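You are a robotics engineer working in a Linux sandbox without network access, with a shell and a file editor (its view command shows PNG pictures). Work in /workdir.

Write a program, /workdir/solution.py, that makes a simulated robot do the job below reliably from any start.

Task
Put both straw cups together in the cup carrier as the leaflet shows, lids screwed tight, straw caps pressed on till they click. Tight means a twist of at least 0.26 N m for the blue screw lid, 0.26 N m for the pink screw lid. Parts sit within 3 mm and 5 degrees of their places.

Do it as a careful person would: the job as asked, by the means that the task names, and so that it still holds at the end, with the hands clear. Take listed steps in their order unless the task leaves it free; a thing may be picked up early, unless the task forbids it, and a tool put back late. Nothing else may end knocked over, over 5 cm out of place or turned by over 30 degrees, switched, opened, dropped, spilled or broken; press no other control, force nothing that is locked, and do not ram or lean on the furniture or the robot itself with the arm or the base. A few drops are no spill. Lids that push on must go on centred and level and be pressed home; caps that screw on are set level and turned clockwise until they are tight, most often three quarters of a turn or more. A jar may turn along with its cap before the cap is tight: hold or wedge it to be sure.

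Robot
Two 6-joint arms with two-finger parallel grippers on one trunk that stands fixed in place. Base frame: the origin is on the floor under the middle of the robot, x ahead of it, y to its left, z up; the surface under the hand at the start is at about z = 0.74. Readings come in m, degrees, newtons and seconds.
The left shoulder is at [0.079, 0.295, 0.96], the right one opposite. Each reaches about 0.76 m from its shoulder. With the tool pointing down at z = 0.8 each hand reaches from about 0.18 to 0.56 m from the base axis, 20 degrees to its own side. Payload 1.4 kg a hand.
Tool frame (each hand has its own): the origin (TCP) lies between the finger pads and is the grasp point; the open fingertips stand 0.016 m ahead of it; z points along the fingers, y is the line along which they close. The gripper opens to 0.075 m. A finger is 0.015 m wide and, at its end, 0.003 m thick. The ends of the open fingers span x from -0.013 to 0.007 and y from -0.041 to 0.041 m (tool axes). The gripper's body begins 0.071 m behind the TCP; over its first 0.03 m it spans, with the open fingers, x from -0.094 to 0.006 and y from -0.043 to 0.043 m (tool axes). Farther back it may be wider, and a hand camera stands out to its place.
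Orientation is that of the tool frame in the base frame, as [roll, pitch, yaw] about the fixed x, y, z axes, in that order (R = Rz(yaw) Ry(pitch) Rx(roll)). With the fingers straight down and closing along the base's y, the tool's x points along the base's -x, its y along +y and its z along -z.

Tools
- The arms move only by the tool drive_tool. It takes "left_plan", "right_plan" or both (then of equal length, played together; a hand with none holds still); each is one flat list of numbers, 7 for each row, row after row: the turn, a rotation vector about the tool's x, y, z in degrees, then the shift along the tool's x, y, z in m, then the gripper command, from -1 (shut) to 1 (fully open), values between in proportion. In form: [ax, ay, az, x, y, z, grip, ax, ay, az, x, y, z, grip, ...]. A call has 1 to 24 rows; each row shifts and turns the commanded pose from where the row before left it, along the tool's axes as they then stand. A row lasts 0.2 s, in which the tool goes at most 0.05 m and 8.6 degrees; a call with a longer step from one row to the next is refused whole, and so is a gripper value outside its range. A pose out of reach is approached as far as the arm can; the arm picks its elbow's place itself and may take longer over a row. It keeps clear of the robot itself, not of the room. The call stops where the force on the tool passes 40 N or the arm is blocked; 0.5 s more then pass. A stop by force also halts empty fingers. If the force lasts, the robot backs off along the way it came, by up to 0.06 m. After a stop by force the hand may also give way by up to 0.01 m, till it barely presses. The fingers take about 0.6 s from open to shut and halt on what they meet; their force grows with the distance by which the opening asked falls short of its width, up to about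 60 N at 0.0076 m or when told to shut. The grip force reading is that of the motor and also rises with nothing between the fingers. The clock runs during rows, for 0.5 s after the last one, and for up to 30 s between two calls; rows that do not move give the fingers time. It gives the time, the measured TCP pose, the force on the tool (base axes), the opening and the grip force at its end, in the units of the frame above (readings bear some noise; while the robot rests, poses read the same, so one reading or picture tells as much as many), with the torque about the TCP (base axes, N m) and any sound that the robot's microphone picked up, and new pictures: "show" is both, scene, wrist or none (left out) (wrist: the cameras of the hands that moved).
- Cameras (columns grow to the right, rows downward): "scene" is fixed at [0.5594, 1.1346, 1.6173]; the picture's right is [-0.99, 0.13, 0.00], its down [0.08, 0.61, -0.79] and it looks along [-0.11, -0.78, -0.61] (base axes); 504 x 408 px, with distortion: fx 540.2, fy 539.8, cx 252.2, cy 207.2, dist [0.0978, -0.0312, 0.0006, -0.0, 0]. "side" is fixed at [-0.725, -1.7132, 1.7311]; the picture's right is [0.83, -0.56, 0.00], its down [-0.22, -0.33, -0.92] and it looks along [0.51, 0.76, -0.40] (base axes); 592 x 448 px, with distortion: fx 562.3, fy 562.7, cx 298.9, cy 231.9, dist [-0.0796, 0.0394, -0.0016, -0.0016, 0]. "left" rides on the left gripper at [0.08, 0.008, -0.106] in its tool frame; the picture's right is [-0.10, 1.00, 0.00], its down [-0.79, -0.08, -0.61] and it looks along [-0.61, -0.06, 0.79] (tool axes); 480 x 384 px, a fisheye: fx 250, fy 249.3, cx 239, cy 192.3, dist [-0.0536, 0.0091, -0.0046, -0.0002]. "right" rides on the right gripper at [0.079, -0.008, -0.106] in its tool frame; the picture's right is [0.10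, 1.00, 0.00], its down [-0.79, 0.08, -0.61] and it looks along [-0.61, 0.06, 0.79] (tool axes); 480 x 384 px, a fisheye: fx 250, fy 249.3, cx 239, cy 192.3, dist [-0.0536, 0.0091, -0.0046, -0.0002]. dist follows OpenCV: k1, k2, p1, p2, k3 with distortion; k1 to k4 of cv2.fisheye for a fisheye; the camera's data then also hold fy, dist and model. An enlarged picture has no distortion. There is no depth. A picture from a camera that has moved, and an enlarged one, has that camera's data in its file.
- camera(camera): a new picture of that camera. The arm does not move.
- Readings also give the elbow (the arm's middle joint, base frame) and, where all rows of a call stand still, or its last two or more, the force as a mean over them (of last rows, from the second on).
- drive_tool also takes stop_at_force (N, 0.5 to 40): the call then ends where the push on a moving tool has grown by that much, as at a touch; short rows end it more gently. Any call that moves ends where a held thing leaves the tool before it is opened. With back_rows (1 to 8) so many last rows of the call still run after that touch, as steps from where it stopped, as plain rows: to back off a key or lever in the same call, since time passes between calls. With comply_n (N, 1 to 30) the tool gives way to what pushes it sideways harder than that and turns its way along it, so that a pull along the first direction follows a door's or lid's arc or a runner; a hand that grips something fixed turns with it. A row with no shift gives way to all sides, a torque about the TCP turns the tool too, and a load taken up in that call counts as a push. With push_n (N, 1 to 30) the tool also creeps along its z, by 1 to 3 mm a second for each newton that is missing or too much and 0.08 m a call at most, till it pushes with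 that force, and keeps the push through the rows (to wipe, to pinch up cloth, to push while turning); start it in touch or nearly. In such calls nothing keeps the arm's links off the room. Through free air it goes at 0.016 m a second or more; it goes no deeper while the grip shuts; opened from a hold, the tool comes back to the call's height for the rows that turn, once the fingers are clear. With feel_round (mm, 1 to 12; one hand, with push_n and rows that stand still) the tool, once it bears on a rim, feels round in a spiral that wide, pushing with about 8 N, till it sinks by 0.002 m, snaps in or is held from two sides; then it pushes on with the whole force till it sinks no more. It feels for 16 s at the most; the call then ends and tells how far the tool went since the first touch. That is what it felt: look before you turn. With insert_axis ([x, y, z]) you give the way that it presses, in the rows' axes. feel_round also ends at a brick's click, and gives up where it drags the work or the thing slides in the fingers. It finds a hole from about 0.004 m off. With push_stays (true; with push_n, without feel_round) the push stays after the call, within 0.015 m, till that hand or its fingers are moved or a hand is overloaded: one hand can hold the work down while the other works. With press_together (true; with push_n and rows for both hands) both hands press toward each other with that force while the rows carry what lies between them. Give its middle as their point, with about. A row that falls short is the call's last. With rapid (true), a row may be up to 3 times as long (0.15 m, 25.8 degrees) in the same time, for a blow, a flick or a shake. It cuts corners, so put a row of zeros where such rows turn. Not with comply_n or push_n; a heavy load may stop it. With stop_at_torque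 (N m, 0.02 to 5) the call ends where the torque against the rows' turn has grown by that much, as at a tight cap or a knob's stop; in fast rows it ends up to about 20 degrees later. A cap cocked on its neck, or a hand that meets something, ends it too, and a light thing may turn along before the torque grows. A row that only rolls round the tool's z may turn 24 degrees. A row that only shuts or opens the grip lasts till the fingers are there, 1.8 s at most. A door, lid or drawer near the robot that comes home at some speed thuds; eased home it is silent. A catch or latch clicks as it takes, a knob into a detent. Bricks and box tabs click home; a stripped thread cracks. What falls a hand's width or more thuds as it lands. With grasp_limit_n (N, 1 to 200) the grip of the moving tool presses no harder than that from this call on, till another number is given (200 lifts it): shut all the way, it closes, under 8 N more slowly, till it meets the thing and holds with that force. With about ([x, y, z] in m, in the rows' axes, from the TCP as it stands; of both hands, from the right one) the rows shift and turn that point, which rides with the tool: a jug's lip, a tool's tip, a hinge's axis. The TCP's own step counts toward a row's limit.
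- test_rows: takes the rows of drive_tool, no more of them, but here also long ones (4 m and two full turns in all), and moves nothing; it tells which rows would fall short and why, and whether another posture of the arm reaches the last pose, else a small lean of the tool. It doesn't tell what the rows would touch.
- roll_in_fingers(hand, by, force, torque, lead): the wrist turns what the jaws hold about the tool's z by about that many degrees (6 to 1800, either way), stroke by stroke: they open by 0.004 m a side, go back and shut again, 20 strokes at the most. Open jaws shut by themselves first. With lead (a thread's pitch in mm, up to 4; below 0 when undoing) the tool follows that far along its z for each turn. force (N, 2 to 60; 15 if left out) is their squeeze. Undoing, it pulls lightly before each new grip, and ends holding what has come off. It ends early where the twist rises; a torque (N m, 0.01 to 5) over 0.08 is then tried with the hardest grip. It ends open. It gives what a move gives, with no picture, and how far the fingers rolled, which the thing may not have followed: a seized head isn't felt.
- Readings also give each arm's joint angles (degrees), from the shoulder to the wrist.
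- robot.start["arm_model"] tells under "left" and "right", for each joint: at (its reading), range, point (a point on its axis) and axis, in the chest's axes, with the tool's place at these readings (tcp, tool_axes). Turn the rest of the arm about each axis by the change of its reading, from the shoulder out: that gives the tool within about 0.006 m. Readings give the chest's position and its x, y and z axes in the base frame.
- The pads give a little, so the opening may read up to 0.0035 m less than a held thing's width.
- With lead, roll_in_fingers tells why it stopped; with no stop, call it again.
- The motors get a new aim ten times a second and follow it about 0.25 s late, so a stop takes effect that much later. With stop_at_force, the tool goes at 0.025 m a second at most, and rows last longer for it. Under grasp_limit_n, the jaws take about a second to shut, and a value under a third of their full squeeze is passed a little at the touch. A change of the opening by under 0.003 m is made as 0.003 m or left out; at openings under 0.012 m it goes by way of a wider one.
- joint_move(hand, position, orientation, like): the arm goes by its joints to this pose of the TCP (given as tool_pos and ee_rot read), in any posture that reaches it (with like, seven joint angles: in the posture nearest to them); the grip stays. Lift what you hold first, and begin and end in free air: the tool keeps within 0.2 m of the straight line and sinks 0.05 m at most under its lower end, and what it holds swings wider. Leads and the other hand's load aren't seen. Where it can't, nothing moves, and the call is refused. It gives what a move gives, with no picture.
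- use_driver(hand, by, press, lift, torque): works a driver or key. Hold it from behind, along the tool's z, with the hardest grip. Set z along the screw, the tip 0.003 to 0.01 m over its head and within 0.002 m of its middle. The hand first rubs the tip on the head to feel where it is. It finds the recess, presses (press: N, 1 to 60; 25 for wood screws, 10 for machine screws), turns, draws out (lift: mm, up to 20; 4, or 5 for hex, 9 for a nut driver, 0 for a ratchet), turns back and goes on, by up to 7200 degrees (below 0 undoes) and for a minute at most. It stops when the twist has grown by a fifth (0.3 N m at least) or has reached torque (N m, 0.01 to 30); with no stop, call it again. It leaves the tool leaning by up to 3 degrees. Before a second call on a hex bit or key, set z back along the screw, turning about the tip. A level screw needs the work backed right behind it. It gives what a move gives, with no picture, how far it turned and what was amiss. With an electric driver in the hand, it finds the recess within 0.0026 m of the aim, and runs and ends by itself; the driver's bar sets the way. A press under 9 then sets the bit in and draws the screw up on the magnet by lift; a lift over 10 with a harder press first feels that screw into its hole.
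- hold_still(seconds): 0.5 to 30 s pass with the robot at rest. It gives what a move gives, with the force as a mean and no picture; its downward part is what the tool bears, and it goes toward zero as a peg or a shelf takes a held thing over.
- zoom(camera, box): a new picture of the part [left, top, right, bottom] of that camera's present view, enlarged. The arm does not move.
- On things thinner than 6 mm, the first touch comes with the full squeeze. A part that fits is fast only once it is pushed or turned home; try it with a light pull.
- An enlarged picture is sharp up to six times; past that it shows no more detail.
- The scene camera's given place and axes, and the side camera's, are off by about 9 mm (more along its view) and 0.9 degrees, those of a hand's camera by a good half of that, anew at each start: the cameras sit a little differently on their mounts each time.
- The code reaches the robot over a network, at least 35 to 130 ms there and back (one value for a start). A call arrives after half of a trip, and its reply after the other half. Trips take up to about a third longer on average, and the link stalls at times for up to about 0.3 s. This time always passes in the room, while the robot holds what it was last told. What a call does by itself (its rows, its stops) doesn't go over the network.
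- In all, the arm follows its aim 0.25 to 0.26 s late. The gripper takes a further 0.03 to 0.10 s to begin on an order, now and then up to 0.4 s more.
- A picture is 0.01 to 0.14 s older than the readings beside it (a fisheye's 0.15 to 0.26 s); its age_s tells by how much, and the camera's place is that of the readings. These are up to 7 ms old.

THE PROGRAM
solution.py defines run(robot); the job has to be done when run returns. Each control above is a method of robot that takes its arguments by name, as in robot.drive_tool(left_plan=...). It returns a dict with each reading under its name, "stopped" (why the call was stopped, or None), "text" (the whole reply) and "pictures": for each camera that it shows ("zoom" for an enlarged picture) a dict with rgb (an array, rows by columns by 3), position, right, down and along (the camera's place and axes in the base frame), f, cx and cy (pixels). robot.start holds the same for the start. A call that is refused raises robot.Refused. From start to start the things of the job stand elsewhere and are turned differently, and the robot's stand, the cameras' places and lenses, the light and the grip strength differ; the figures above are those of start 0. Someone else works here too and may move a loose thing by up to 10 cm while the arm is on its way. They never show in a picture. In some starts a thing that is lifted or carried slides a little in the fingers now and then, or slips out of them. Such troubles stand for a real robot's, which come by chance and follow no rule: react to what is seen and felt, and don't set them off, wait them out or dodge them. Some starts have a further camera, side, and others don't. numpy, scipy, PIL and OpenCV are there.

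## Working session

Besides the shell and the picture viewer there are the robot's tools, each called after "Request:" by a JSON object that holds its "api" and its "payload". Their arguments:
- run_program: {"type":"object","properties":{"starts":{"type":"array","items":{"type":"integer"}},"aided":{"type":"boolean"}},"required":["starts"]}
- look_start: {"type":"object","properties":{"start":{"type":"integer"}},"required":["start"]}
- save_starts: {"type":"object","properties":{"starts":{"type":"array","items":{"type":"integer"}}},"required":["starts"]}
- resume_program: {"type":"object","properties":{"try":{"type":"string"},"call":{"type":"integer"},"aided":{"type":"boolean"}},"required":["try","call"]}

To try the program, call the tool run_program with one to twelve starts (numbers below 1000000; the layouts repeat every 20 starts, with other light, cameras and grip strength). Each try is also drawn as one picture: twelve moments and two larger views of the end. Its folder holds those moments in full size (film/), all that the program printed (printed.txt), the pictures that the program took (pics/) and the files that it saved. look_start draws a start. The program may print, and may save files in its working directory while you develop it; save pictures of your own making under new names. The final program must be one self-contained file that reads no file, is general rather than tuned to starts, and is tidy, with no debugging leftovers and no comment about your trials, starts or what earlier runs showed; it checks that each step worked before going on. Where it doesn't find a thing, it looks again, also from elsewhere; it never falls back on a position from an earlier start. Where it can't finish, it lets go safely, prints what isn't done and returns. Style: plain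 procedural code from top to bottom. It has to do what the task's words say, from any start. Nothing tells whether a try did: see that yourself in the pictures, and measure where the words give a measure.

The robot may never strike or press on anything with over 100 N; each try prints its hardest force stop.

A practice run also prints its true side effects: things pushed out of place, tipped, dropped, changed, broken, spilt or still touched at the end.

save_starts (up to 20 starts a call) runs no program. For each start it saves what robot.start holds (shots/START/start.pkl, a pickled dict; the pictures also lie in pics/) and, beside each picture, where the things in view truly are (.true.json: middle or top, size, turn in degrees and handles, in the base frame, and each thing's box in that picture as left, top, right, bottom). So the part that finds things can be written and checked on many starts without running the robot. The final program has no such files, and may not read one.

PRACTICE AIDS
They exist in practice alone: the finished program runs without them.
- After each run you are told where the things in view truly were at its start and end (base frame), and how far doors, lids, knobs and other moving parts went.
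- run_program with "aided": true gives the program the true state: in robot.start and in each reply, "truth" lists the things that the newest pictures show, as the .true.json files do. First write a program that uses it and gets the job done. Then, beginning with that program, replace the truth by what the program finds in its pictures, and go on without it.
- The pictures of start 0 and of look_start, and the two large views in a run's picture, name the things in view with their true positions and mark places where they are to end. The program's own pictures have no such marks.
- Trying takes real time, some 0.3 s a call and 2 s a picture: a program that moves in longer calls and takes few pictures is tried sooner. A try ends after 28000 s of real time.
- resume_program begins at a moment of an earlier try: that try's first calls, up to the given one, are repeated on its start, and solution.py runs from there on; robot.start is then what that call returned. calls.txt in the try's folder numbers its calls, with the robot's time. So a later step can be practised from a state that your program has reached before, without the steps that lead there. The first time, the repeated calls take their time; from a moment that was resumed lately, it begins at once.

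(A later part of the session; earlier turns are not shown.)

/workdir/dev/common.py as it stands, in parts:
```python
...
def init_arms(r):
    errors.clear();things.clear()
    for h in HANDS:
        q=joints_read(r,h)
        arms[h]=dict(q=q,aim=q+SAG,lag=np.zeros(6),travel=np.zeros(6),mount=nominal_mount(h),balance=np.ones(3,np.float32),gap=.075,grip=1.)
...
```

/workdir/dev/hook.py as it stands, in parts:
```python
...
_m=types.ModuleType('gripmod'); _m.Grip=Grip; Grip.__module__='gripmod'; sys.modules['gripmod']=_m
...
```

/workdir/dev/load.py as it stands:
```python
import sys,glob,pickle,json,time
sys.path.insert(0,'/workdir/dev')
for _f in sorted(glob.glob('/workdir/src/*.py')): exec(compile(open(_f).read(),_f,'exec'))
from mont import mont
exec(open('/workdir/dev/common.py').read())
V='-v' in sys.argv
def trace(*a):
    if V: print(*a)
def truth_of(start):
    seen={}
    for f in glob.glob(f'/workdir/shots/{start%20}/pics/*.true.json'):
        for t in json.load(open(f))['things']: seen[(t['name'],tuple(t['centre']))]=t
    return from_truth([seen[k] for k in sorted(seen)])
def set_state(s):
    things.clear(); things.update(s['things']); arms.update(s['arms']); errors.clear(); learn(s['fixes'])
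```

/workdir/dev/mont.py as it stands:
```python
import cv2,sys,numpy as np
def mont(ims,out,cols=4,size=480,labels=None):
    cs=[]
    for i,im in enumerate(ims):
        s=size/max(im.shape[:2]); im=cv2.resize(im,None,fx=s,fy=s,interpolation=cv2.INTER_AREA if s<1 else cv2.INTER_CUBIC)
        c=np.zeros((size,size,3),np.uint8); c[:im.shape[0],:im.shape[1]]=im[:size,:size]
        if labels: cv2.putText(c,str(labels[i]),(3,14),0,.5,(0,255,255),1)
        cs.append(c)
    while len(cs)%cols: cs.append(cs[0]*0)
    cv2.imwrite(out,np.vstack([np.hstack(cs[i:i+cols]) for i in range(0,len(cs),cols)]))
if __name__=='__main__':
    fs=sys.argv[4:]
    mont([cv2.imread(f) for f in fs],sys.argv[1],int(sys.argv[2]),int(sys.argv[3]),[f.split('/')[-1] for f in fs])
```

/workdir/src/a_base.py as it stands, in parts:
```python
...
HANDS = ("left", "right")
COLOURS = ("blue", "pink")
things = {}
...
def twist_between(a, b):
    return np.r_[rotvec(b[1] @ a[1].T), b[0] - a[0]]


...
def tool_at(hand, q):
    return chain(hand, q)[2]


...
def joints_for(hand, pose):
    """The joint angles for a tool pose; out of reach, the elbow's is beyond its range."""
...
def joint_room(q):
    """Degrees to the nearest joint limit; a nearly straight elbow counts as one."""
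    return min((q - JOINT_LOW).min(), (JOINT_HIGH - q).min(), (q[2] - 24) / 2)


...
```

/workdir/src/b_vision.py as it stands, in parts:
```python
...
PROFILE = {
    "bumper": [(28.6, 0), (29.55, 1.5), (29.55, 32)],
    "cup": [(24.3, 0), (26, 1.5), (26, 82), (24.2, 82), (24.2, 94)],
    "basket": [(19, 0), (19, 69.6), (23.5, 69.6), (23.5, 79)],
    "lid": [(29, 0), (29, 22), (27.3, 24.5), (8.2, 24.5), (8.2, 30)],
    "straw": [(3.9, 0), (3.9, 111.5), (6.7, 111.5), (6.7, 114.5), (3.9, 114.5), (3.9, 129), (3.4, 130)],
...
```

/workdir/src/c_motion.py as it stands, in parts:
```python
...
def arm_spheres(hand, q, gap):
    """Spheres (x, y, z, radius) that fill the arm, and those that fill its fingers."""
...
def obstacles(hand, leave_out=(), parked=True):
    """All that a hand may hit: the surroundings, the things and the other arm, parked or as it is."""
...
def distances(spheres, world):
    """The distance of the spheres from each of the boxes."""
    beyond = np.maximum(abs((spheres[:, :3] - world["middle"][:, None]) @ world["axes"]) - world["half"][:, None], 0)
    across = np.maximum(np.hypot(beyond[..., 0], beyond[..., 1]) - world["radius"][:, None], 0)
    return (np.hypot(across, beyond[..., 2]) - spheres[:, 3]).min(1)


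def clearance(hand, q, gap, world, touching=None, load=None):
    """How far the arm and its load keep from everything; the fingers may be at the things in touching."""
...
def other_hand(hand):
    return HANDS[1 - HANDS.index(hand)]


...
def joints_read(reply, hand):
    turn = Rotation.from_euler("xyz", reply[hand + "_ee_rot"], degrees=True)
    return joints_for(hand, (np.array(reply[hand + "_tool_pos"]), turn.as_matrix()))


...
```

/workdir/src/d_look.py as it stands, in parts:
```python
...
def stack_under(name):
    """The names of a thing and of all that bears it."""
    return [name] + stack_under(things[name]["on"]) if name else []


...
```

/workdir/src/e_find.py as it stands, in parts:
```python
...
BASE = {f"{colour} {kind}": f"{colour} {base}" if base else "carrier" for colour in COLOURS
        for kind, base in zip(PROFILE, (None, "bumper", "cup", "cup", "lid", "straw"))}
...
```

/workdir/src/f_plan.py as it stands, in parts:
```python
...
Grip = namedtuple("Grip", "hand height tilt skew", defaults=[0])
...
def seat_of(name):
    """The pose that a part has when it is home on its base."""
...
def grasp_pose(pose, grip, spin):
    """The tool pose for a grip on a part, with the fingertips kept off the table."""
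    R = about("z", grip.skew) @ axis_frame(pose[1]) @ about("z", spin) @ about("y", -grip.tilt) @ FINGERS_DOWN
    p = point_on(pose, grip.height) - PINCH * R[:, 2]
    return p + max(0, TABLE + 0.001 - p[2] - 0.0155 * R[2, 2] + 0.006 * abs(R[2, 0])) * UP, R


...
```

```bash
cd /workdir; cat > dev/log.sh <<'E'
#!/bin/bash
# log.sh run [from] [to]: condensed log
grep -v "cand\|TEXT stops so far: [0-9]*\(, the hardest at [0-9]* N\)\?$" runs/$1/printed.txt | cut -c1-${W:-170} | grep -v "${X:-  look \|in hand [bp]\|nudge\|truth}" | sed 's/ in hand .*//; s/Grip(hand=//; s/height=//; s/, skew=0//'
E
chmod +x dev/log.sh; dev/log.sh 019_start40 | head -120; cat dev/e12.py | head -70
```

```text
[15 13s] STATE surveyed
[15 13s] plan blue bumper 0.3 'left', 0.025, tilt=20) 0 None
[30 54s] align blue bumper [-6.94  4.26  4.98] 1.4
[36 60s] align blue bumper [-0.92 -1.1   8.28] 0.5
[39 61s] align blue bumper [-0.54  0.04  4.48] 0.2
[42 62s] entering blue bumper [-1.79  3.03 -8.12] [-0.5 -0.5  0.7]
[43 64s] down blue bumper [-1.72  2.6  -2.95] [-2.8  1.3 -0.6]
[47 67s] STATE blue bumper False
[47 67s] settled? blue bumper [-1.07  1.65 -1.15] 0.3
[47 67s] STATE blue bumper True
[47 67s] plan pink bumper 0.2 'right', 0.025, tilt=20) 15 None
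pink bumper: its place is not where it was
[72 97s] align pink bumper [-6.42 -5.27 13.42] 1.0
[77 101s] align pink bumper [0.45 1.59 2.98] 0.2
[81 103s] align pink bumper [0.33 0.46 1.81] 0.4
[85 106s] entering pink bumper [-2.44 -1.56 -5.56] [-2.7 -1.4  1.2]
[86 107s] down pink bumper [ 1.25 -0.24  0.03] [ 2.   2.8 -1.7]
[90 110s] STATE pink bumper False
[90 110s] settled? pink bumper [-0.51  1.11 -1.36] 0.3
[90 110s] STATE pink bumper True
[90 110s] plan blue cup 0.4 'left', 0.066, tilt=25) 0 None
[106 133s] align blue cup [-5.98  0.77 13.54] 0.3
[111 137s] align blue cup [1.44 1.36 3.47] 0.0
[114 138s] align blue cup [-0.35 -0.07  2.18] 0.5
[117 140s] entering blue cup [ 0.34 -0.68 -4.41] [-2.6  3.7  0.4]
[118 142s] down blue cup [ 2.38 -1.08  2.82] [ 5.2 -5.1 -0.5]
[122 145s] STATE blue cup False
[122 145s] settled? blue cup [ 0.93 -0.35 -0.07] 0.1
[122 145s] STATE blue cup True
[122 145s] plan pink cup 0.0 'left', 0.066, tilt=10) -30 None
pink cup: its place is not where it was
[142 167s] align pink cup [1.17 1.33 2.37] 0.4
[147 171s] align pink cup [0.37 1.39 0.54] 1.1
[153 176s] align pink cup [ 3.75 -2.43  8.69] 1.3
[158 180s] align pink cup [ 0.53 -0.87 -1.35] 0.4
[163 184s] align pink cup [-0.56 -0.38  8.96] 0.3
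[171 190s] entering pink cup [ 0.22  0.   -4.64] [-1.2  1.9 -0.6]
[172 192s] down pink cup [ 0.43 -0.8  -0.57] [ 3.9 -6.1  0.5]
[176 195s] STATE pink cup False
[176 195s] settled? pink cup [ 0.19 -1.79 -1.23] 0.3
[176 195s] STATE pink cup True
[176 195s] plan blue basket 0.7 'left', 0.075, tilt=30) 0 None
[190 214s] align blue basket [-4.52 -0.02 18.71] 0.9
[196 220s] align blue basket [-2.72  1.68  2.04] 1.6
[201 223s] align blue basket [-0.04  0.16  6.23] 0.8
[204 225s] entering blue basket [-0.7   0.35 -5.66] [-3.9  3.1 -1. ]
[207 227s] entering blue basket [  1.02  -1.16 -16.4 ] [ 6.2 -5.   0.4]
[208 230s] down blue basket [ 2.94 -2.05  2.38] [ 1.2 -1.5  1.3]
[212 232s] STATE blue basket False
[212 232s] settled? blue basket [ 0.2  -0.02  0.79] 0.3
[212 232s] STATE blue basket True
[252 280s] plan pink basket 0.0 'right', 0.075, tilt=10) 0 None
[267 298s] align pink basket [ 1.11 -1.51 12.97] 0.7
[272 302s] align pink basket [ 0.25 -0.12  1.95] 0.5
[275 304s] entering pink basket [ 0.69  0.52 -4.6 ] [-0.6 -0.3 -0.5]
[278 306s] entering pink basket [  0.55   0.19 -16.52] [1.9 1.7 0.1]
[279 308s] down pink basket [-1.77  0.11  6.45] [-0.5  0.4  6.4]
[283 311s] STATE pink basket False
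[283 311s] settled? pink basket [-0.34  0.89 -0.18] 0.4
[283 311s] STATE pink basket True
[283 311s] plan blue lid 3.2 'left', 0.012, tilt=25) 15 None
[298 333s] align blue lid [-3.08  2.57 12.76] 0.9
[302 336s] align blue lid [0.39 0.46 7.1 ] 0.3
[306 339s] entering blue lid [-1.96  1.92 -3.14] [ 0.5  0.6 -0.4]
[307 341s] down blue lid [-0.07 -0.23  7.84] [ 1.  -0.4  4.2]
[311 344s] STATE blue lid False
[311 344s] settled? blue lid [-3.72  3.38  5.27] 0.7
[311 344s] plan blue lid 12.0 'right', 0.012, tilt=5) -30 None
[325 369s] align blue lid [-0.23 -1.01 13.96] 1.3
[331 375s] align blue lid [ 0.11 -2.12 12.14] 0.8
[337 380s] align blue lid [ 0.31  0.85 -1.54] 0.4
[341 383s] align blue lid [-0.45  0.83  3.41] 0.5
[346 387s] align blue lid [-1.19 -0.44  5.18] 0.7
[352 392s] entering blue lid [-2.08 -1.69 -7.47] [-4.1 -2.6 -1.4]
[353 394s] down blue lid [-1.16 -2.03  5.29] [1.1 1.8 6.6]
[357 397s] STATE blue lid False
[357 397s] settled? blue lid [-0.74  1.13  5.27] 1.0
[357 397s] screw 'right', 0.012, tilt=10) 490 370
[367 413s]    firm 37 [ 1.4  1.  31.9] [ 0.07 -0.14  0.08]
[368 414s]    firm 37 [ 0.5  1.  30.7] [ 0.07 -0.17  0.05]
[369 416s]    firm 38 [-1.3 -1.5 31.1] [ 0.12 -0.2   0.05]
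[370 418s] stroke 120 0.0 [ 0.43 -0.1   0.84]
[378 433s]    firm 35 [-2.  -2.  29.7] [ 0.11 -0.13  0.05]
[379 435s]    firm 38 [-0.1  0.7 32.1] [ 0.18 -0.13  0.08]
[380 437s]    firm 37 [ 0.4 -0.4 31.7] [ 0.12 -0.21  0.06]
[381 438s] stroke 240 0.02 [ 0.43 -0.1   0.84]
[389 454s]    firm 36 [ 1.1  0.2 31.6] [ 0.07 -0.2   0.09]
[390 456s]    firm 36 [-1.8  0.  31.7] [ 0.02 -0.19  0.08]
[391 458s]    firm 37 [-4.2 -1.9 31. ] [ 0.04 -0.28  0.05]
[392 459s] stroke 360 0.02 [ 0.43 -0.1   0.83]
[400 474s]    firm 38 [-1.8 -0.7 31.3] [ 0.06 -0.28  0.07]
[401 476s]    TEXT stops so far: 1, the hardest at 40 N | stopped in row 4 (right hand): the force on the tool passed its limit at 40 N (the readings are from after the s
blue lid: stopped in row 4 (right hand): the force on the tool passed its limit at 40 N (the readings are from after the stop); the commanded pose is now the measured one
[404 480s] settled? blue lid [ 2.17 -3.33  2.02] 0.0
[404 480s] screw 'right', 0.012, tilt=10) 430 290
[413 494s]    firm 38 [ 1.   0.8 30.6] [ 0.16 -0.32  0.31]
[414 495s]    firm 39 [ 1.1  1.2 30.6] [ 0.11 -0.14  0.2 ]
[415 497s]    firm 41 [-1.6 -1.  32.1] [-0.04 -0.18  0.25]
[416 498s] stroke 500 0.18 [ 0.43 -0.1   0.83]
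[424 515s]    firm 40 [ 2.6  1.  33.6] [ 0.03 -0.05  0.26]
[425 516s]    TEXT stops so far: 2, the hardest at 40 N | stopped in row 4 (right hand): the arm was blocked; the commanded pose is now the measured one
blue lid: stopped in row 4 (right hand): the arm was blocked; the commanded pose is now the measured one
[428 520s] settled? blue lid [2.81 1.82 0.92] 0.0
[428 520s] screw 'right', 0.012, tilt=10) 440 370
[440 538s]    firm 37 [ 0.9  0.4 30.3] [ 0.01 -0.11  0.25]
[441 539s]    firm 39 [-1.9 -0.6 30.1] [ 0.07 -0.13  0.28]
[442 541s]    firm 41 [-1.   0.2 32.6] [ 0.21 -0.3   0.32]
[443 542s] stroke 570 0.25 [ 0.43 -0.1   0.83]
[451 555s]    firm 41 [ 2.3 -1.4 32.5] [0.17 0.1  0.44]
[452 557s]    TEXT stops so far: 3, the hardest at 40 N | stopped in row 6 (right hand): the arm was blocked; the commanded pose is now the measured one
blue lid: stopped in row 6 (right hand): the arm was blocked; the commanded pose is now the measured one
[452 557s] real 2212
Traceback (most recent call last):
  File "solution.py", line 1994, in run
    try: f(robot)
         ~^^^^^^^
SURVEY = [(0.34, 0.39, 0.975, 0, 0), (0.48, 0.37, 0.99, 15, 0), (0.47, 0.14, 0.99, 15, 0), (0.35, 0.13, 0.98, 0, 0), (0.36, 0.17, 0.95, 10, -75)]
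def survey_pose(hand, x, y, z, tip, turn):
    return np.array([x, y * SIDE[hand], z]), about("z", turn * SIDE[hand]) @ about("y", -tip) @ FINGERS_DOWN
@guarded
def run(robot):
    init_arms(robot.start); views=[]; seen={}
    def keep(tr):
        for t in tr: seen[(t['name'],tuple(np.round(t['centre'],2)))]=t
    keep(robot.start['truth'])
    for h in HANDS:
        views.append(dict(hand=h,posture=posture(h,arms[h]['q']),read=tool_at(h,arms[h]['q']),gap=.075,raw=[robot.start['pictures'][h]]))
    for stop in SURVEY:
        move_freely(robot,{h:dense([arms[h]['q'],joints_for(h,survey_pose(h,*stop))]) for h in HANDS},still=2)
        for h in HANDS:
            views.append(take_view(robot,h)); keep(DEV['truth'])
    pickle.dump(dict(views=views,arms=arms,truth=list(seen.values()),start={k:v for k,v in robot.start.items()}),open('survey.pkl','wb'))
```

```bash
cd /workdir; python3 - <<'P'
s=open('dev/load.py').read()
if 'gripmod' not in s:
    s+="\nimport types\n_m=types.ModuleType('gripmod'); _m.Grip=Grip; Grip.__module__='gripmod'; sys.modules['gripmod']=_m\nnp.set_printoptions(precision=2,suppress=True,linewidth=190,legacy='1.25')\n"
    open('dev/load.py','w').write(s)
P
cat > dev/t31.py <<'E'
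exec(open('/workdir/dev/load.py').read())
run_,hand,a,b=sys.argv[1],sys.argv[2],int(sys.argv[3]),int(sys.argv[4])
log=pickle.load(open(f'/workdir/runs/{run_}/log.pkl','rb'))
for n,name,r,aims in log:
    if a<=n<=b and name not in('camera','zoom'):
        q=joints_read(r,hand); d=twist_between(tool_at(hand,q),tool_at(hand,aims[hand]))
        print(n,'t',r['time_s'],'q',q.round(1),'aim-q',(aims[hand]-q).round(1),'d',np.degrees(d[:3]).round(1),(1000*d[3:]).round(0),'F',r[hand+'_ft_force'],'T',r[hand+'_torque'],'gap',r[hand+'_finger_gap'],(r['stopped'] or '')[:0]+('STOP' if r['stopped'] else ''))
E
python3 dev/t31.py 019_start45 right 283 289; python3 dev/t31.py 019_start45 right 300 305;  python3 dev/t31.py 019_start40 right 396 402;python3 dev/t31.py 019_start40 right 420 426; python3 dev/t31.py 019_start40 right 437 452; grep "^\[401" runs/019_start40/printed.txt; sed -n '286,289p' runs/019_start45/calls.txt | cut -c1-600
```

```text
283 t 283.5 q [ 31.1  42.4  73.6  66.4   8.7 113.6] aim-q [ 0.3  0.4 -0.1 -0.2 -0.3 -0.1] d [-0.3 -0.1  0.2] [ 0.  2. -2.] F [0.4, 0.7, 0.7] T [0.0, 0.05, -0.01] gap 0.0569 
284 t 288.9 q [ 27.9  41.9  75.1  56.3  -9.4 -55.6] aim-q [-0.2  1.6  0.7  2.1 -0.9 -3.5] d [-2.3  3.  -3.7] [-11.  -9. -15.] F [-2.7, -2.6, 4.4] T [0.09, -0.1, 0.09] gap 0.0569 
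285 t 289.6 q [ 27.9  41.9  75.1  56.7  -9.6 -58.5] aim-q [-0.1  1.6  0.7  1.7 -0.6 -0.6] d [-2.3  3.1 -0.7] [-11.  -9. -15.] F [-4.0, -1.9, 4.4] T [0.1, -0.07, 0.12] gap 0.0569 
286 t 291.4 q [ 28.   42.9  75.3  56.8  -9.5 -58.7] aim-q [ 0.   8.2  4.9  1.8 -1.4  0.1] d [-8.2 12.4  0.2] [-49. -30. -73.] F [-1.2, -0.6, 26.1] T [0.06, -0.15, -0.01] gap 0.0569 
287 t 293.1 q [ 27.9  43.2  75.4  59.3 -10.6 -73.4] aim-q [-0.2  9.3  5.3  2.3 -2.3 -0.6] d [-9.9 13.8 -0.5] [-55. -38. -80.] F [0.4, 0.1, 29.6] T [0.16, -0.19, 0.04] gap 0.0569 
288 t 294.7 q [ 27.8  42.1  74.7  61.8 -10.7 -87.5] aim-q [-0.1 11.9  6.3  2.5 -2.7 -1.5] d [-12.   16.7  -1.2] [ -66.  -45. -101.] F [-0.1, 0.1, 2.1] T [-0.01, -0.02, -0.02] gap 0.0569 STOP
289 t 296.0 q [ 27.8  42.7  74.9  61.8 -10.8 -87.3] aim-q [-0.  -0.9 -0.2 -0.1  0.  -0.2] d [ 0.6 -1.  -0.2] [3. 1. 7.] F [-1.7, -1.0, 0.9] T [0.02, -0.03, -0.05] gap 0.0748 
300 t 316.8 q [ 27.8  41.8  76.   55.1  -9.  -55.4] aim-q [-0.2  1.6  0.3  3.  -1.3 -3.6] d [-2.9  3.3 -3.8] [-12. -10. -13.] F [3.7, 2.1, 3.9] T [0.12, -0.09, 0.15] gap 0.057 
301 t 317.6 q [ 27.7  41.8  76.   55.6  -9.1 -58.5] aim-q [-0.1  1.5  0.3  2.5 -1.1 -0.5] d [-3.   3.3 -0.7] [-12. -10. -13.] F [2.4, 1.6, 3.4] T [0.18, -0.06, 0.09] gap 0.057 
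302 t 319.3 q [ 27.8  42.7  76.   56.   -9.1 -58.7] aim-q [ 0.1  8.2  4.7  2.2 -1.8  0.2] d [-8.7 12.5  0.4] [-50. -32. -72.] F [-0.9, -0.3, 24.5] T [0.09, -0.23, 0.0] gap 0.057 
303 t 321.1 q [ 27.6  43.6  75.7  58.8 -10.3 -73.4] aim-q [-0.1  9.   5.5  2.5 -2.7 -0.5] d [-10.2  13.7  -0.3] [-56. -39. -78.] F [-2.8, -1.6, 27.3] T [0.24, -0.31, 0.08] gap 0.057 
304 t 322.4 q [ 27.6  42.3  75.1  60.4 -10.4 -83.4] aim-q [-0.  12.3  6.8  3.6 -3.3 -5.6] d [-13.6  17.1  -4.9] [ -72.  -49. -104.] F [0.7, -0.8, 3.8] T [-0.01, -0.05, -0.1] gap 0.057 STOP
305 t 323.8 q [ 27.6  43.1  75.3  60.4 -10.5 -83.5] aim-q [-0.  -1.  -0.3 -0.1  0.1  0.1] d [ 0.7 -1.1  0.1] [3. 2. 8.] F [0.4, 1.0, 1.3] T [0.0, 0.01, -0.05] gap 0.075 
396 t 465.9 q [ 31.9  36.8  83.2  60.4   7.7 102.6] aim-q [ 0.3 -1.1  0.3 -0.3 -0.4  0.1] d [ 0.2 -1.1  0.4] [1. 2. 7.] F [1.8, 0.4, -1.4] T [0.07, 0.07, -0.06] gap 0.0746 
397 t 467.7 q [ 31.9  36.7  83.4  60.2   7.7 102.6] aim-q [ 0.3 -1.   0.2 -0.1 -0.4  0.2] d [ 0.1 -1.1  0.5] [1. 2. 7.] F [5.0, 1.9, 1.0] T [0.0, 0.08, -0.05] gap 0.0562 
398 t 470.8 q [30.9 37.5 82.9 49.8  2.3 28.1] aim-q [-0.3  3.   2.2 -0.3  0.4 -0.8] d [-2.1  4.5 -1. ] [-15.  -9. -30.] F [2.4, 1.4, 12.4] T [-0.01, 0.01, 0.1] gap 0.0562 
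399 t 472.6 q [30.9 38.4 83.4 49.7  2.7 28. ] aim-q [-0.1  7.6  5.5  0.9  2.1 -0.5] d [-5.4 13.1 -0.5] [-52. -24. -68.] F [-0.5, -0.4, 26.3] T [0.07, -0.27, -0.03] gap 0.0562 
400 t 474.4 q [30.5 38.6 83.4 48.9  0.4 13.7] aim-q [-0.3  9.3  5.9  0.6  1.4 -1. ] d [-6.7 14.4 -1.3] [-57. -30. -79.] F [-1.8, -0.7, 31.3] T [0.06, -0.28, 0.07] gap 0.0562 
401 t 475.6 q [30.2 37.5 82.9 49.  -1.   7.5] aim-q [-0.5 10.8  6.5  0.4 -0.4 -9.2] d [-8.8 15.1 -9.7] [-62. -33. -91.] F [0.9, 1.3, 3.6] T [-0.02, -0.04, -0.02] gap 0.0562 STOP
402 t 477.0 q [30.2 37.8 82.8 49.  -0.9  7.5] aim-q [-0.  -0.5  0.  -0.1 -0.1 -0. ] d [ 0.3 -0.6 -0. ] [1. 0. 4.] F [-0.4, -0.2, 1.5] T [-0.06, -0.03, 0.02] gap 0.075 
420 t 506.0 q [31.4 37.6 82.3 51.4  4.8 41.9] aim-q [ 0.4 -0.4 -0.2 -0.1  0.3 -0.3] d [ 0.6 -0.4  0.1] [0. 4. 4.] F [-3.0, -2.4, -0.6] T [-0.06, -0.03, 0.0] gap 0.0749 
421 t 507.8 q [31.4 37.5 81.9 51.7  4.7 41.8] aim-q [ 0.3 -0.3  0.2 -0.3  0.3 -0.2] d [ 0.5 -0.2  0.2] [-1.  4.  2.] F [-0.5, -1.1, -0.9] T [-0.06, -0.02, 0.02] gap 0.0564 
422 t 511.2 q [ 28.9  37.3  82.8  52.6 -10.  -48.9] aim-q [-0.3  1.8  2.   0.5 -0.7 -1.2] d [-2.5  3.4 -1.5] [-13. -11. -21.] F [2.5, 1.3, 10.0] T [0.03, -0.04, 0.17] gap 0.0564 
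423 t 513.0 q [ 29.1  38.2  83.5  52.4  -9.8 -49.4] aim-q [-0.2  9.1  5.4  0.9 -0.7 -0.4] d [-8.1 13.1 -0.6] [-52. -32. -77.] F [0.2, -0.1, 29.9] T [-0.01, -0.08, 0.05] gap 0.0564 
424 t 514.8 q [ 28.7  38.1  83.6  54.5 -11.1 -62.7] aim-q [-0.3  9.7  6.3  1.6 -1.7 -2.3] d [-9.9 14.1 -2.4] [-59. -39. -82.] F [2.6, 1.0, 33.6] T [0.03, -0.05, 0.26] gap 0.0564 
425 t 516.0 q [ 28.6  37.1  82.8  55.5 -11.3 -66.8] aim-q [ -0.4  11.1   7.2   3.1  -2.6 -13.1] d [-12.2  14.3 -12.9] [-64. -43. -94.] F [1.8, 1.1, 2.1] T [-0.04, 0.03, 0.03] gap 0.0564 STOP
426 t 517.5 q [ 28.6  37.1  83.4  55.2 -11.3 -66.7] aim-q [ 0.  -0.2 -0.6  0.2  0.  -0.1] d [ 0.3 -0.5 -0. ] [2. 2. 4.] F [-0.2, -0.7, 2.5] T [0.01, 0.01, 0.01] gap 0.075 
437 t 532.3 q [31.5 37.1 82.9 52.7  5.8 52.4] aim-q [ 0.2 -0.7 -0.2  0.1 -0.2 -0.2] d [ 0.3 -0.7  0. ] [1. 2. 6.] F [1.5, 0.6, 0.6] T [-0.03, -0.01, 0.0] gap 0.0566 
438 t 533.9 q [30.9 37.3 83.3 49.8  2.5 28.4] aim-q [-0.3  2.4  1.8 -0.4  0.2 -1.4] d [-1.6  3.5 -1.6] [-12.  -8. -24.] F [1.1, -0.6, 7.5] T [0.04, 0.11, 0.07] gap 0.0566 
439 t 535.7 q [30.8 38.3 83.7 49.7  3.1 28.1] aim-q [ 0.1  8.3  4.9  0.7  1.7 -0.9] d [-5.7 12.9 -0.7] [-50. -23. -70.] F [-0.8, -1.0, 26.7] T [0.01, -0.09, -0.01] gap 0.0566 
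440 t 537.5 q [30.6 38.4 83.7 48.9  1.  15.1] aim-q [-0.3  8.7  5.9  0.4  0.7 -2.8] d [-7.  13.4 -3. ] [-55. -30. -76.] F [0.9, 0.4, 30.3] T [0.01, -0.11, 0.25] gap 0.0566 
441 t 539.3 q [30.2 38.5 83.5 48.8 -1.6  0.6] aim-q [-0.4  9.1  5.9  0.5  0.2 -2.6] d [-7.5 13.4 -2.9] [-55. -31. -78.] F [-1.9, -0.6, 30.1] T [0.07, -0.13, 0.28] gap 0.0566 
442 t 541.1 q [ 29.8  38.5  83.6  49.2  -4.2 -13.5] aim-q [-0.4  9.6  6.1  1.3 -0.4 -2.8] d [-8.7 14.3 -3.3] [-59. -36. -80.] F [-1.0, 0.2, 32.6] T [0.21, -0.3, 0.32] gap 0.0566 
443 t 542.5 q [ 29.6  37.5  82.1  50.   -4.6 -14.8] aim-q [ 0.1 -0.4  0.9 -0.9 -0.4 -0.8] d [ 0.1 -0.5 -0.7] [-0.  0. -1.] F [-5.9, -3.0, -0.6] T [0.03, -0.03, 0.07] gap 0.0566 
444 t 543.9 q [ 29.5  37.5  82.1  50.   -4.5 -14.8] aim-q [ 0.2 -0.4  0.9 -0.9 -0.5 -0.7] d [-0.  -0.6 -0.6] [-0.  0. -1.] F [-4.7, -3.8, 0.4] T [0.0, 0.0, 0.03] gap 0.0746 
445 t 546.9 q [31.4 37.6 82.6 52.5  6.  52.3] aim-q [ 0.5  0.5 -0.2  0.2  0.2 -0. ] d [-0.1  0.5  0.5] [-3.  3. -2.] F [-6.2, -3.9, -0.8] T [0.0, -0.06, -0.07] gap 0.0746 
447 t 548.2 q [31.6 37.5 82.7 52.6  5.9 51.5] aim-q [ 0.4 -1.1  0.1  0.4 -0.1  0. ] d [ 0.2 -0.6  0.4] [-1.  2.  7.] F [4.3, 1.9, -0.6] T [0.01, 0.0, 0.03] gap 0.0746 
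448 t 550.0 q [31.9 37.4 82.8 52.5  5.8 51.3] aim-q [ 0.1 -0.9 -0.1  0.4  0.  -0. ] d [ 0.3 -0.5  0.1] [-0.  1.  7.] F [0.7, -1.0, 0.2] T [0.0, -0.06, 0.04] gap 0.0569 
449 t 551.6 q [30.9 37.7 82.9 50.2  2.5 28.5] aim-q [-0.1  1.9  2.1 -0.7  0.3 -1.5] d [-1.3  3.2 -1.6] [-12.  -6. -22.] F [1.8, 1.6, 6.6] T [0.07, 0.18, 0.22] gap 0.0569 
450 t 553.4 q [31.  38.8 83.4 50.   3.3 27.9] aim-q [ 0.1  8.6  5.5  0.7  1.8 -0.8] d [-6.2 13.7 -0.6] [-55. -26. -74.] F [1.5, -1.1, 29.1] T [0.16, 0.02, 0.07] gap 0.0568 
451 t 555.2 q [30.6 38.7 83.8 48.8  0.8 15.6] aim-q [-0.1  9.5  6.3  0.7  1.1 -3.3] d [-7.4 14.9 -3.5] [-62. -31. -80.] F [2.3, -1.4, 32.5] T [0.17, 0.1, 0.44] gap 0.0566 
452 t 557.0 q [30.3 37.6 83.2 48.6 -1.9  3.8] aim-q [-0.3 11.3  6.8  1.1  0.6 -5.9] d [-8.9 16.8 -6.2] [-69. -35. -94.] F [0.3, -0.8, 3.5] T [-0.06, 0.04, 0.07] gap 0.0566 STOP
[401 476s]    TEXT stops so far: 1, the hardest at 40 N | stopped in row 4 (right hand): the force on the tool passed its limit at 40 N (the readings are from after the stop); the commanded pose is now the measured one
286 291.4 s drive_tool
287 293.1 s drive_tool
288 294.7 s drive_tool
289 296.0 s drive_tool
```

```bash
cd /workdir; cat > dev/t32.py <<'E'
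exec(open('/workdir/dev/load.py').read())
run_=sys.argv[1]; a=int(sys.argv[2]); c=sys.argv[3]
for f in sorted(glob.glob(f'/workdir/runs/{run_}/view_*.pkl')):
    n=int(f[-7:-4])
    if n<a: continue
    s,v,tr=pickle.load(open(f,'rb'))
    T={t['name']:t for t in tr}
    l,cu,b=T.get(c+' screw lid'),T.get(c+' cup'),T.get(c+' bumper')
    if l and cu: print(n,'lid',l['centre'],l['foot_top_z'],l['yaw'],l['tilt'],'cup',cu['centre'],cu['yaw'],cu['tilt'],'rel',round((l['yaw']-cu['yaw'])%360,2),'bumper',b and b['yaw'])
print(l)
E
python3 dev/t32.py 019_start40 350 blue;python3 dev/t32.py 019_start45 270 blue; cat dev/t20.py | head -60; ls runs/019_start40 | head -20
```

```text
352 lid [0.433, -0.097, 0.859] [0.843, 0.875] -138.0 2 cup [0.431, -0.097, 0.804] -64.0 2 rel 286.0 bumper -25.0
357 lid [0.43, -0.097, 0.851] [0.836, 0.866] -138.0 0 cup [0.43, -0.097, 0.796] -64.0 0 rel 286.0 bumper -25.0
360 lid [0.43, -0.097, 0.851] [0.836, 0.866] -138.0 0 cup [0.43, -0.097, 0.796] -64.0 0 rel 286.0 bumper -25.0
362 lid [0.43, -0.097, 0.851] [0.836, 0.866] -138.0 0 cup [0.43, -0.097, 0.796] -64.0 0 rel 286.0 bumper -25.0
373 lid [0.43, -0.098, 0.85] [0.834, 0.865] 102.0 0 cup [0.43, -0.098, 0.796] -70.0 0 rel 172.0 bumper -27.0
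384 lid [0.43, -0.098, 0.848] [0.833, 0.863] -19.0 0 cup [0.43, -0.098, 0.796] -77.0 0 rel 58.0 bumper -30.0
395 lid [0.43, -0.097, 0.847] [0.832, 0.862] -139.0 0 cup [0.43, -0.097, 0.796] -84.0 0 rel 305.0 bumper -33.0
407 lid [0.43, -0.096, 0.846] [0.831, 0.861] 125.0 0 cup [0.43, -0.096, 0.796] -90.0 0 rel 215.0 bumper -35.0
409 lid [0.43, -0.096, 0.846] [0.831, 0.861] 125.0 0 cup [0.43, -0.096, 0.796] -90.0 0 rel 215.0 bumper -35.0
419 lid [0.431, -0.096, 0.846] [0.831, 0.861] -15.0 0 cup [0.431, -0.096, 0.796] 156.0 0 rel 189.0 bumper -51.0
431 lid [0.43, -0.096, 0.846] [0.831, 0.861] -127.0 0 cup [0.43, -0.096, 0.796] 45.0 0 rel 188.0 bumper -62.0
433 lid [0.43, -0.096, 0.846] [0.831, 0.861] -127.0 0 cup [0.43, -0.096, 0.796] 45.0 0 rel 188.0 bumper -62.0
446 lid [0.431, -0.095, 0.846] [0.831, 0.861] 164.0 0 cup [0.431, -0.095, 0.796] -24.0 0 rel 188.0 bumper -73.0
{'name': 'blue screw lid', 'centre': [0.431, -0.095, 0.846], 'size': [0.057, 0.057, 0.03], 'yaw': 164.0, 'tilt': 0, 'foot_top_z': [0.831, 0.861]}
271 lid [0.452, -0.088, 0.86] [0.843, 0.877] 154.0 3 cup [0.452, -0.087, 0.796] -101.0 0 rel 255.0 bumper 158.0
276 lid [0.453, -0.087, 0.851] [0.836, 0.866] 155.0 0 cup [0.453, -0.087, 0.796] -101.0 0 rel 256.0 bumper 158.0
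279 lid [0.453, -0.087, 0.851] [0.836, 0.866] 155.0 0 cup [0.453, -0.087, 0.796] -101.0 0 rel 256.0 bumper 158.0
281 lid [0.453, -0.087, 0.851] [0.836, 0.866] 155.0 0 cup [0.453, -0.087, 0.796] -101.0 0 rel 256.0 bumper 158.0
295 lid [0.452, -0.087, 0.849] [0.834, 0.864] -49.0 0 cup [0.452, -0.087, 0.796] -109.0 0 rel 60.0 bumper 155.0
297 lid [0.452, -0.087, 0.849] [0.834, 0.864] -49.0 0 cup [0.452, -0.087, 0.796] -109.0 0 rel 60.0 bumper 155.0
311 lid [0.452, -0.089, 0.847] [0.831, 0.862] 111.0 0 cup [0.452, -0.089, 0.796] -118.0 0 rel 229.0 bumper 151.0
313 lid [0.452, -0.089, 0.847] [0.831, 0.862] 111.0 0 cup [0.452, -0.089, 0.796] -118.0 0 rel 229.0 bumper 151.0
328 lid [0.455, -0.088, 0.846] [0.831, 0.861] -88.0 0 cup [0.455, -0.088, 0.796] 111.0 0 rel 161.0 bumper 131.0
330 lid [0.455, -0.088, 0.846] [0.831, 0.861] -88.0 0 cup [0.455, -0.088, 0.796] 111.0 0 rel 161.0 bumper 131.0
{'name': 'blue screw lid', 'centre': [0.455, -0.088, 0.846], 'size': [0.057, 0.057, 0.03], 'yaw': -88.0, 'tilt': 0, 'foot_top_z': [0.831, 0.861]}
exec(open('/workdir/dev/load.py').read())
def build(upto):
    for kind in PROFILE:
        for i,c in enumerate(COLOURS):
            name=f'{c} {kind}' if kind!='basket' else f'basket {i+1}'
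            base={'bumper':'carrier','cup':f'{c} bumper','basket':f'{c} cup','lid':f'{c} cup','straw':f'{c} lid','cap':f'{c} straw'}[kind]
            things[name].update(pose=seat_of(name,base),on=base)
            if name==upto: return
def sph(h,q,gap): return np.vstack(arm_spheres(h,q,gap))
def gapbetween(a,b): return (cdist(a[:,:3],b[:,:3])-a[:,3:]-b[:,3]).min()
if len(sys.argv)>1 and sys.argv[0].endswith("t20.py"):
  for s in map(int,sys.argv[1:]):
    for c in COLOURS:
        r=pickle.load(open(f'/workdir/shots/{s}/start.pkl','rb')); init_arms(r); things.update(truth_of(s))
        if len([k for k in things if k!='leaflet'])<14: continue
        for h in HANDS: arms[h]['q']=PARKED*[SIDE[h]*2,1,1,1,1,1]
        build(f'{c} lid'); t0=time.time(); best=(-1,)
        for holder in HANDS:
            turner=other_hand(holder); H=[];T=[]
            w=obstacles(holder,[f'{c} cup'])
            for height in (.048,.056,.064):
                for tilt in (-75,-70,-65,-60,-55,-50,-45,60,65,70):
                    for spin in range(-180,180,10):
                        q=joints_for(holder,grasp_pose(things[f'{c} cup']['pose'],height,tilt,spin))
                        if joint_room(q)<6: continue
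                        f=min(clearance(holder,q,.07,w,[f'{c} bumper',f'{c} lid','basket 1' if c=='blue' else 'basket 2']),
                              .008+distances(arm_spheres(holder,q,.052)[1],w)[w['names']==f'{c} lid'].min())
                        if f>.004: H.append((f,height,tilt,spin,sph(holder,q,.052),q))
            w=obstacles(turner,[f'{c} lid'])
            for tilt in (-30,-15,0,15,30,45,55):
                for spin in range(-180,180,15):
                    qs=[joints_for(turner,grasp_pose(things[f'{c} lid']['pose'],.013,tilt,spin+d)) for d in (0,-25)]
                    if min(map(joint_room,qs))<6 or abs(qs[0]-qs[1]).max()>60: continue
                    f=min(clearance(turner,q,.075,w,stack_under(f'{c} lid')) for q in qs)
                    if f>.004: T.append((f,tilt,spin,np.vstack([sph(turner,q,.075) for q in qs])))
            for h in sorted(H,key=lambda x:-x[0])[:60]:
                for t in T:
                    if min(h[0],t[0])>best[0]:
                        g=min(h[0],t[0],gapbetween(h[4],t[3]))
                        if g>best[0]: best=(g,holder,len(H),h[:4],t[:3],h[5].round(0))
        print(s,c,things[f'{c} cup']['pose'][0][:2],f'{1000*best[0]:.0f}',[np.round(b,3) if isinstance(b,tuple) else b for b in best[1:]],f'{time.time()-t0:.0f}s',flush=True)
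calls.txt
film
film.png
log.pkl
pics
printed.txt
solution.py
state_122.pkl
state_15.pkl
state_176.pkl
state_212.pkl
state_283.pkl
state_311.pkl
state_357.pkl
state_47.pkl
state_90.pkl
view_019.pkl
view_021.pkl
view_027.pkl
view_030.pkl
```

```bash
cd /workdir; cat dev/t19.py | head -40; cat > dev/t33.py <<'E'
exec(open('/workdir/dev/load.py').read())
def build(upto):
    for kind in PROFILE:
        for c in COLOURS:
            name=f'{c} {kind}'
            things[name].update(pose=seat_of(name),on=BASE[name])
            if name==upto: return
def sph(h,q,gap): return np.vstack(arm_spheres(h,q,gap))
def gapbetween(a,b): return (cdist(a[:,:3],b[:,:3])-a[:,3:]-b[:,3]).min()
for s in [int(a) for a in sys.argv[1:] if a[0]!='-']:
    for c in COLOURS:
        r=pickle.load(open(f'/workdir/shots/{s}/start.pkl','rb')); init_arms(r); things.clear(); things.update(truth_of(s))
        if len([k for k in things if k!='leaflet'])<14: print(s,'incomplete'); continue
        build(f'{c} lid'); t0=time.time(); best=(-1,)
        for holder in HANDS:
            turner=other_hand(holder); H=[];T=[]
            w=obstacles(holder)
            for height in (.045,.055,.065,.072):
                for tilt in (-75,-70,-65,-60,-55,-50,40,45,50,55,60,65,70):
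                    for spin in range(-180,180,10):
                        q=joints_for(holder,grasp_pose(things[f'{c} cup']['pose'],Grip(holder,height,tilt),spin))
                        if joint_room(q)<5: continue
                        f=min(clearance(holder,q,.07,w,stack_under(f'{c} lid')+[f'{c} basket']),
                              .012+distances(arm_spheres(holder,q,.052)[1],w)[np.isin(w['names'],[f'{c} lid',f'{c} bumper'])].min())
                        if f>.004: H.append((f,height,tilt,spin,sph(holder,q,.052),q))
            w=obstacles(turner,[f'{c} lid'])
            for tilt in (-45,-30,-15,0,15,30,45,55,65):
                for spin in range(-180,180,15):
                    qs=[joints_for(turner,grasp_pose(things[f'{c} lid']['pose'],Grip(turner,.013,tilt),spin+d)) for d in (0,-25)]
                    if min(map(joint_room,qs))<5 or abs(qs[0]-qs[1]).max()>60: continue
                    f=min(clearance(turner,q,.075,w,stack_under(f'{c} lid')+[f'{c} basket']) for q in qs)
                    if f>.004: T.append((f,tilt,spin,np.vstack([sph(turner,q,.075) for q in qs]),qs[0]))
            for h in sorted(H,key=lambda x:-x[0])[:80]:
                for t in T:
                    if min(h[0],t[0])>best[0]:
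                        g=min(h[0],t[0],gapbetween(h[4],t[3]))
                        if g>best[0]: best=(g,holder[0],len(H),(1000*h[0],*h[1:4]),(1000*t[0],*t[1:3]),h[5].round(0),t[4].round(0))
        print(s,c,things[f'{c} cup']['pose'][0][:2],f'{1000*best[0]:.0f}',*[np.round(b,3) if isinstance(b,tuple) else b for b in best[1:]],f'{time.time()-t0:.0f}s',flush=True)
E
export OMP_NUM_THREADS=1 OPENBLAS_NUM_THREADS=1; (python3 dev/t33.py 0 1 2 3 4 5 6 7 8 9 > /tmp/a.txt &  python3 dev/t33.py 10 11 12 13 14 15 16 17 18 19 > /tmp/b.txt; wait); cat /tmp/a.txt /tmp/b.txt | tr -s ' '
```

```text
exec(open('/workdir/dev/load.py').read())
RAND='-r' in sys.argv; rng=np.random.default_rng(); COST=[0]
def trace(*a): COST[0]=a[2]
for s in [int(a) for a in sys.argv[1:] if a.isdigit()]:
    r=pickle.load(open(f'/workdir/shots/{s}/start.pkl','rb')); init_arms(r)
    d=pickle.load(open(glob.glob(f'/workdir/runs/01[567]_start{s+20}/survey.pkl')[0],'rb')); things.update(from_truth(sorted(d['truth'],key=lambda t:-t['centre'][1])))
    for k,v in truth_of(s).items(): things.setdefault(k,v)
    for h in HANDS: arms[h]['q']=PARKED[h]
    out=[];t0=time.time()
    for kind in PROFILE:
        for i,c in enumerate(COLOURS):
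            name=f'{c} {kind}'; txt=''
            if kind=='cap' and RAND: things[name]['pose']=resting('cap',middle(things[name]),rng.uniform(0,360),90)
            if kind=='cap' and not outlook(middle(things[name]))[0]: txt+='NOLOOK'
            for hop in range(3 if kind=='cap' or not RAND else 0):
                try: g,spin,relay=plan_move(name)
                except Trouble as e: txt+='NONE'; break
                txt+=f"{g.hand[0]}{g.tilt}{f's{g.skew}'*(g.skew>0)}/{COST[0]:.0f}"
                if not relay: break
                txt+='>'; things[name]['pose']=relay
            things[name].update(pose=seat_of(name),on=BASE[name])
            if txt: out.append(txt)
    print(s,' '.join(out),f'{time.time()-t0:.0f}s',flush=True)
0 blue [ 0.43 -0.1 ] 20 r 318 [ 19.52 0.04 -55. -60. ] [ 25.35 45. -45. ] [ 7. 72. 59. 78. 49. -53.] [-47. 37. 96. 3. 2. 2.] 1s
0 pink [ 0.33 -0.08] 20 r 288 [ 19.51 0.04 -55. -90. ] [ 29.43 45. -75. ] [ 10. 37. 139. -10. 54. -107.] [-50. 24. 115. -2. -17. -18.] 2s
1 blue [0.36 0.06] 20 l 575 [ 19.51 0.04 -55. 60. ] [34.91 45. 75. ] [-14. 57. 92. 53. -52. 64.] [ 44. 24. 115. 0. 21. 23.] 2s
1 pink [0.46 0.03] 20 r 273 [ 19.52 0.04 -55. -70. ] [ 21.02 45. -60. ] [ 20. 68. 65. 46. 55. -91.] [-29. 27. 110. 2. -22. -23.] 1s
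2 blue [ 0.37 -0.11] 20 r 597 [ 19.51 0.04 -55. -90. ] [ 31.58 45. -75. ] [ 4. 41. 126. 7. 55. -97.] [-48. 33. 101. 4. -19. -20.] 2s
2 pink [ 0.48 -0.11] 19 l 163 [ 19.52 0.04 -55. 70. ] [20.79 45. 90. ] [-28. 81. 39. 48. -54. 104.] [13. 37. 90. 41. 44. 72.] 1s
3 blue [0.53 0.06] -6 l 316 [ 12.86 0.07 -75. -140. ] [24.92 55. 0. ] [ -47. 70. 71. 29. 75. -101.] [ 46. 49. 79. 8. -36. -31.] 2s
3 pink [0.54 0.16] 14 l 373 [ 16.82 0.04 -60. 90. ] [13.95 55. 60. ] [ 5. 73. 59. 56. -60. 81.] [41. 62. 56. 9. 16. 11.] 1s
4 blue [ 0.3 -0.06] 16 l 321 [ 16.36 0.06 -65. 60. ] [16.22 30. 75. ] [-33. 54. 103. 17. -65. 96.] [ 40. 7. 130. 18. 17. 32.] 2s
4 pink [ 0.33 -0.16] 19 r 318 [ 19.51 0.04 -55. -110. ] [ 20. 45. -105.] [ -6. 34. 156. -28. 53. -113.] [-52. 43. 82. 24. -34. -43.] 2s
5 blue [ 0.46 -0.09] 17 l 404 [ 16.82 0.04 -60. 70. ] [ 17.55 -15. -45. ] [-26. 73. 60. 37. -59. 102.] [ 18. 56. 55. 76. 13. -62.] 1s
5 pink [ 0.46 -0.19] 15 r 441 [ 16.82 0.04 -60. -90. ] [ 15.23 45. -45. ] [ -9. 59. 91. 46. 59. -72.] [-52. 57. 60. 19. 5. 5.] 2s
6 blue [ 0.35 -0.1 ] 17 l 404 [ 16.82 0.04 -60. 50. ] [ 18.25 -15. -60. ] [-34. 74. 58. 59. -59. 77.] [ 20. 26. 106. 50. 15. -80.] 2s
6 pink [ 0.3 -0.19] 20 r 273 [ 19.51 0.04 -55. -70. ] [ 19.93 45. -60. ] [ -9. 48. 117. 51. 46. -46.] [-65. 36. 96. 3. 4. 4.] 2s
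7 blue [ 0.37 -0.01] 17 l 508 [ 19.51 0.04 -55. 60. ] [25.25 45. 60. ] [-23. 59. 86. 46. -54. 78.] [ 39. 15. 128. -7. 15. 15.] 2s
7 pink [ 0.37 -0.11] 19 r 470 [ 19.51 0.04 -55. -50. ] [ 19.87 45. -30. ] [ 8. 66. 75. 77. 44. -42.] [-58. 33. 101. 5. 20. 21.] 2s
8 blue [ 0.3 -0.01] 13 r 229 [ 12.83 0.04 -50. -60. ] [ 27.43 45. -60. ] [ 25. 45. 110. 30. 50. -83.] [-49. 8. 138. -10. -8. -8.] 2s
8 pink [0.4 0.01] 20 r 267 [ 19.51 0.04 -55. -60. ] [ 19.86 45. -45. ] [ 21. 66. 70. 56. 54. -75.] [-39. 19. 124. -7. -5. -5.] 2s
9 blue [ 0.35 -0.12] 20 r 551 [ 19.51 0.04 -55. -60. ] [ 33.73 45. -45. ] [ 6. 57. 93. 60. 48. -52.] [-57. 30. 106. -1. 9. 9.] 2s
9 pink [ 0.45 -0.07] 20 r 253 [ 19.52 0.04 -55. -60. ] [ 21.27 45. -45. ] [ 10. 77. 49. 80. 50. -57.] [-44. 35. 98. 2. -1. -1.] 1s
10 blue [0.46 0.16] 17 l 454 [ 16.82 0.04 -60. 80. ] [20.32 55. 45. ] [ 4. 66. 75. 62. -57. 63.] [50. 46. 86. -7. -4. -3.] 1s
10 pink [0.45 0.06] 13 r 446 [ 16.37 0.06 -65. 160. ] [24.63 0. 45. ] [ 62. 65. 78. 20. -64. 109.] [-27. 50. 62. 68. -0. 72.] 2s
11 incomplete
11 incomplete
12 blue [ 0.34 -0.11] 19 l 391 [ 19.2 0.04 -55. 60. ] [20.74 45. 75. ] [-35. 60. 84. 29. -55. 99.] [ 22. 6. 137. 6. 34. 43.] 2s
12 pink [ 0.35 -0.21] 19 r 393 [ 19.52 0.04 -55. -50. ] [ 19.92 45. -30. ] [ -6. 65. 77. 83. 35. -29.] [-65. 50. 71. 20. 24. 27.] 2s
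13 blue [ 0.41 -0.06] 19 l 528 [ 19.51 0.04 -55. 70. ] [26.13 45. 90. ] [-26. 60. 83. 28. -54. 101.] [ 23. 26. 108. 25. 41. 60.] 2s
13 pink [ 0.49 -0.13] 14 r 334 [ 22.04 0.06 -60. -80. ] [ 13.9 45. -60. ] [ -0. 69. 67. 62. 58. -70.] [-42. 51. 69. 16. -12. -13.] 2s
14 blue [ 0.45 -0.06] 19 l 483 [ 19.51 0.04 -55. 70. ] [22.1 45. 75. ] [-24. 68. 67. 40. -55. 97.] [ 23. 28. 108. 13. 34. 42.] 2s
14 pink [ 0.46 -0.16] 14 r 421 [ 16.82 0.04 -60. -80. ] [ 14.42 55. -15. ] [ -4. 66. 76. 61. 57. -63.] [-56. 51. 74. 8. 33. 27.] 2s
15 blue [0.42 0.07] 9 l 317 [ 12.86 0.07 -75. -150. ] [ 38.51 45. 120. ] [ -57. 55. 107. 8. 75. -100.] [35. 58. 52. 65. 45. 83.] 2s
15 pink [0.37 0.16] 20 l 579 [ 19.51 0.04 -55. 60. ] [21.02 45. 75. ] [ 1. 62. 83. 71. -45. 44.] [52. 41. 88. 9. 16. 17.] 1s
16 blue [0.46 0.01] 17 l 466 [ 19.52 0.04 -55. 60. ] [25.25 45. 60. ] [-16. 82. 38. 79. -53. 67.] [ 34. 31. 105. 3. 18. 19.] 2s
16 pink [ 0.46 -0.09] 15 r 429 [ 15.31 0.04 -55. -80. ] [ 15.23 45. -45. ] [ 6. 58. 87. 41. 55. -82.] [-45. 39. 92. 4. -0. -0.] 1s
17 blue [0.35 0.01] 20 l 532 [ 19.51 0.04 -55. 50. ] [31.08 45. 60. ] [-22. 64. 76. 64. -51. 60.] [ 43. 16. 128. -7. 12. 12.] 2s
17 pink [ 0.43 -0.05] 20 l 206 [ 19.52 0.04 -55. 60. ] [29.43 45. 75. ] [-24. 77. 48. 64. -55. 80.] [ 24. 25. 111. 11. 33. 41.] 1s
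18 blue [0.45 0.04] 17 l 475 [ 19.52 0.04 -55. 60. ] [25.74 45. 60. ] [-13. 79. 43. 80. -52. 62.] [ 37. 34. 100. 4. 16. 17.] 2s
18 pink [ 0.45 -0.06] 17 r 466 [ 16.82 0.04 -60. -80. ] [ 20.75 45. -45. ] [ 9. 59. 91. 32. 60. -89.] [-43. 33. 101. 1. -2. -2.] 2s
19 blue [0.46 0.01] 17 l 441 [ 18.38 0.04 -55. 60. ] [25.25 45. 60. ] [-16. 82. 38. 79. -53. 67.] [ 34. 31. 105. 3. 18. 19.] 2s
19 pink [ 0.46 -0.09] 13 l 185 [ 16.14 0.07 -70. -160. ] [ 15.07 -15. 120. ] [ -64. 73. 64. 26. 69. -108.] [ 39. 46. 73. 63. -15. 81.] 1s
```

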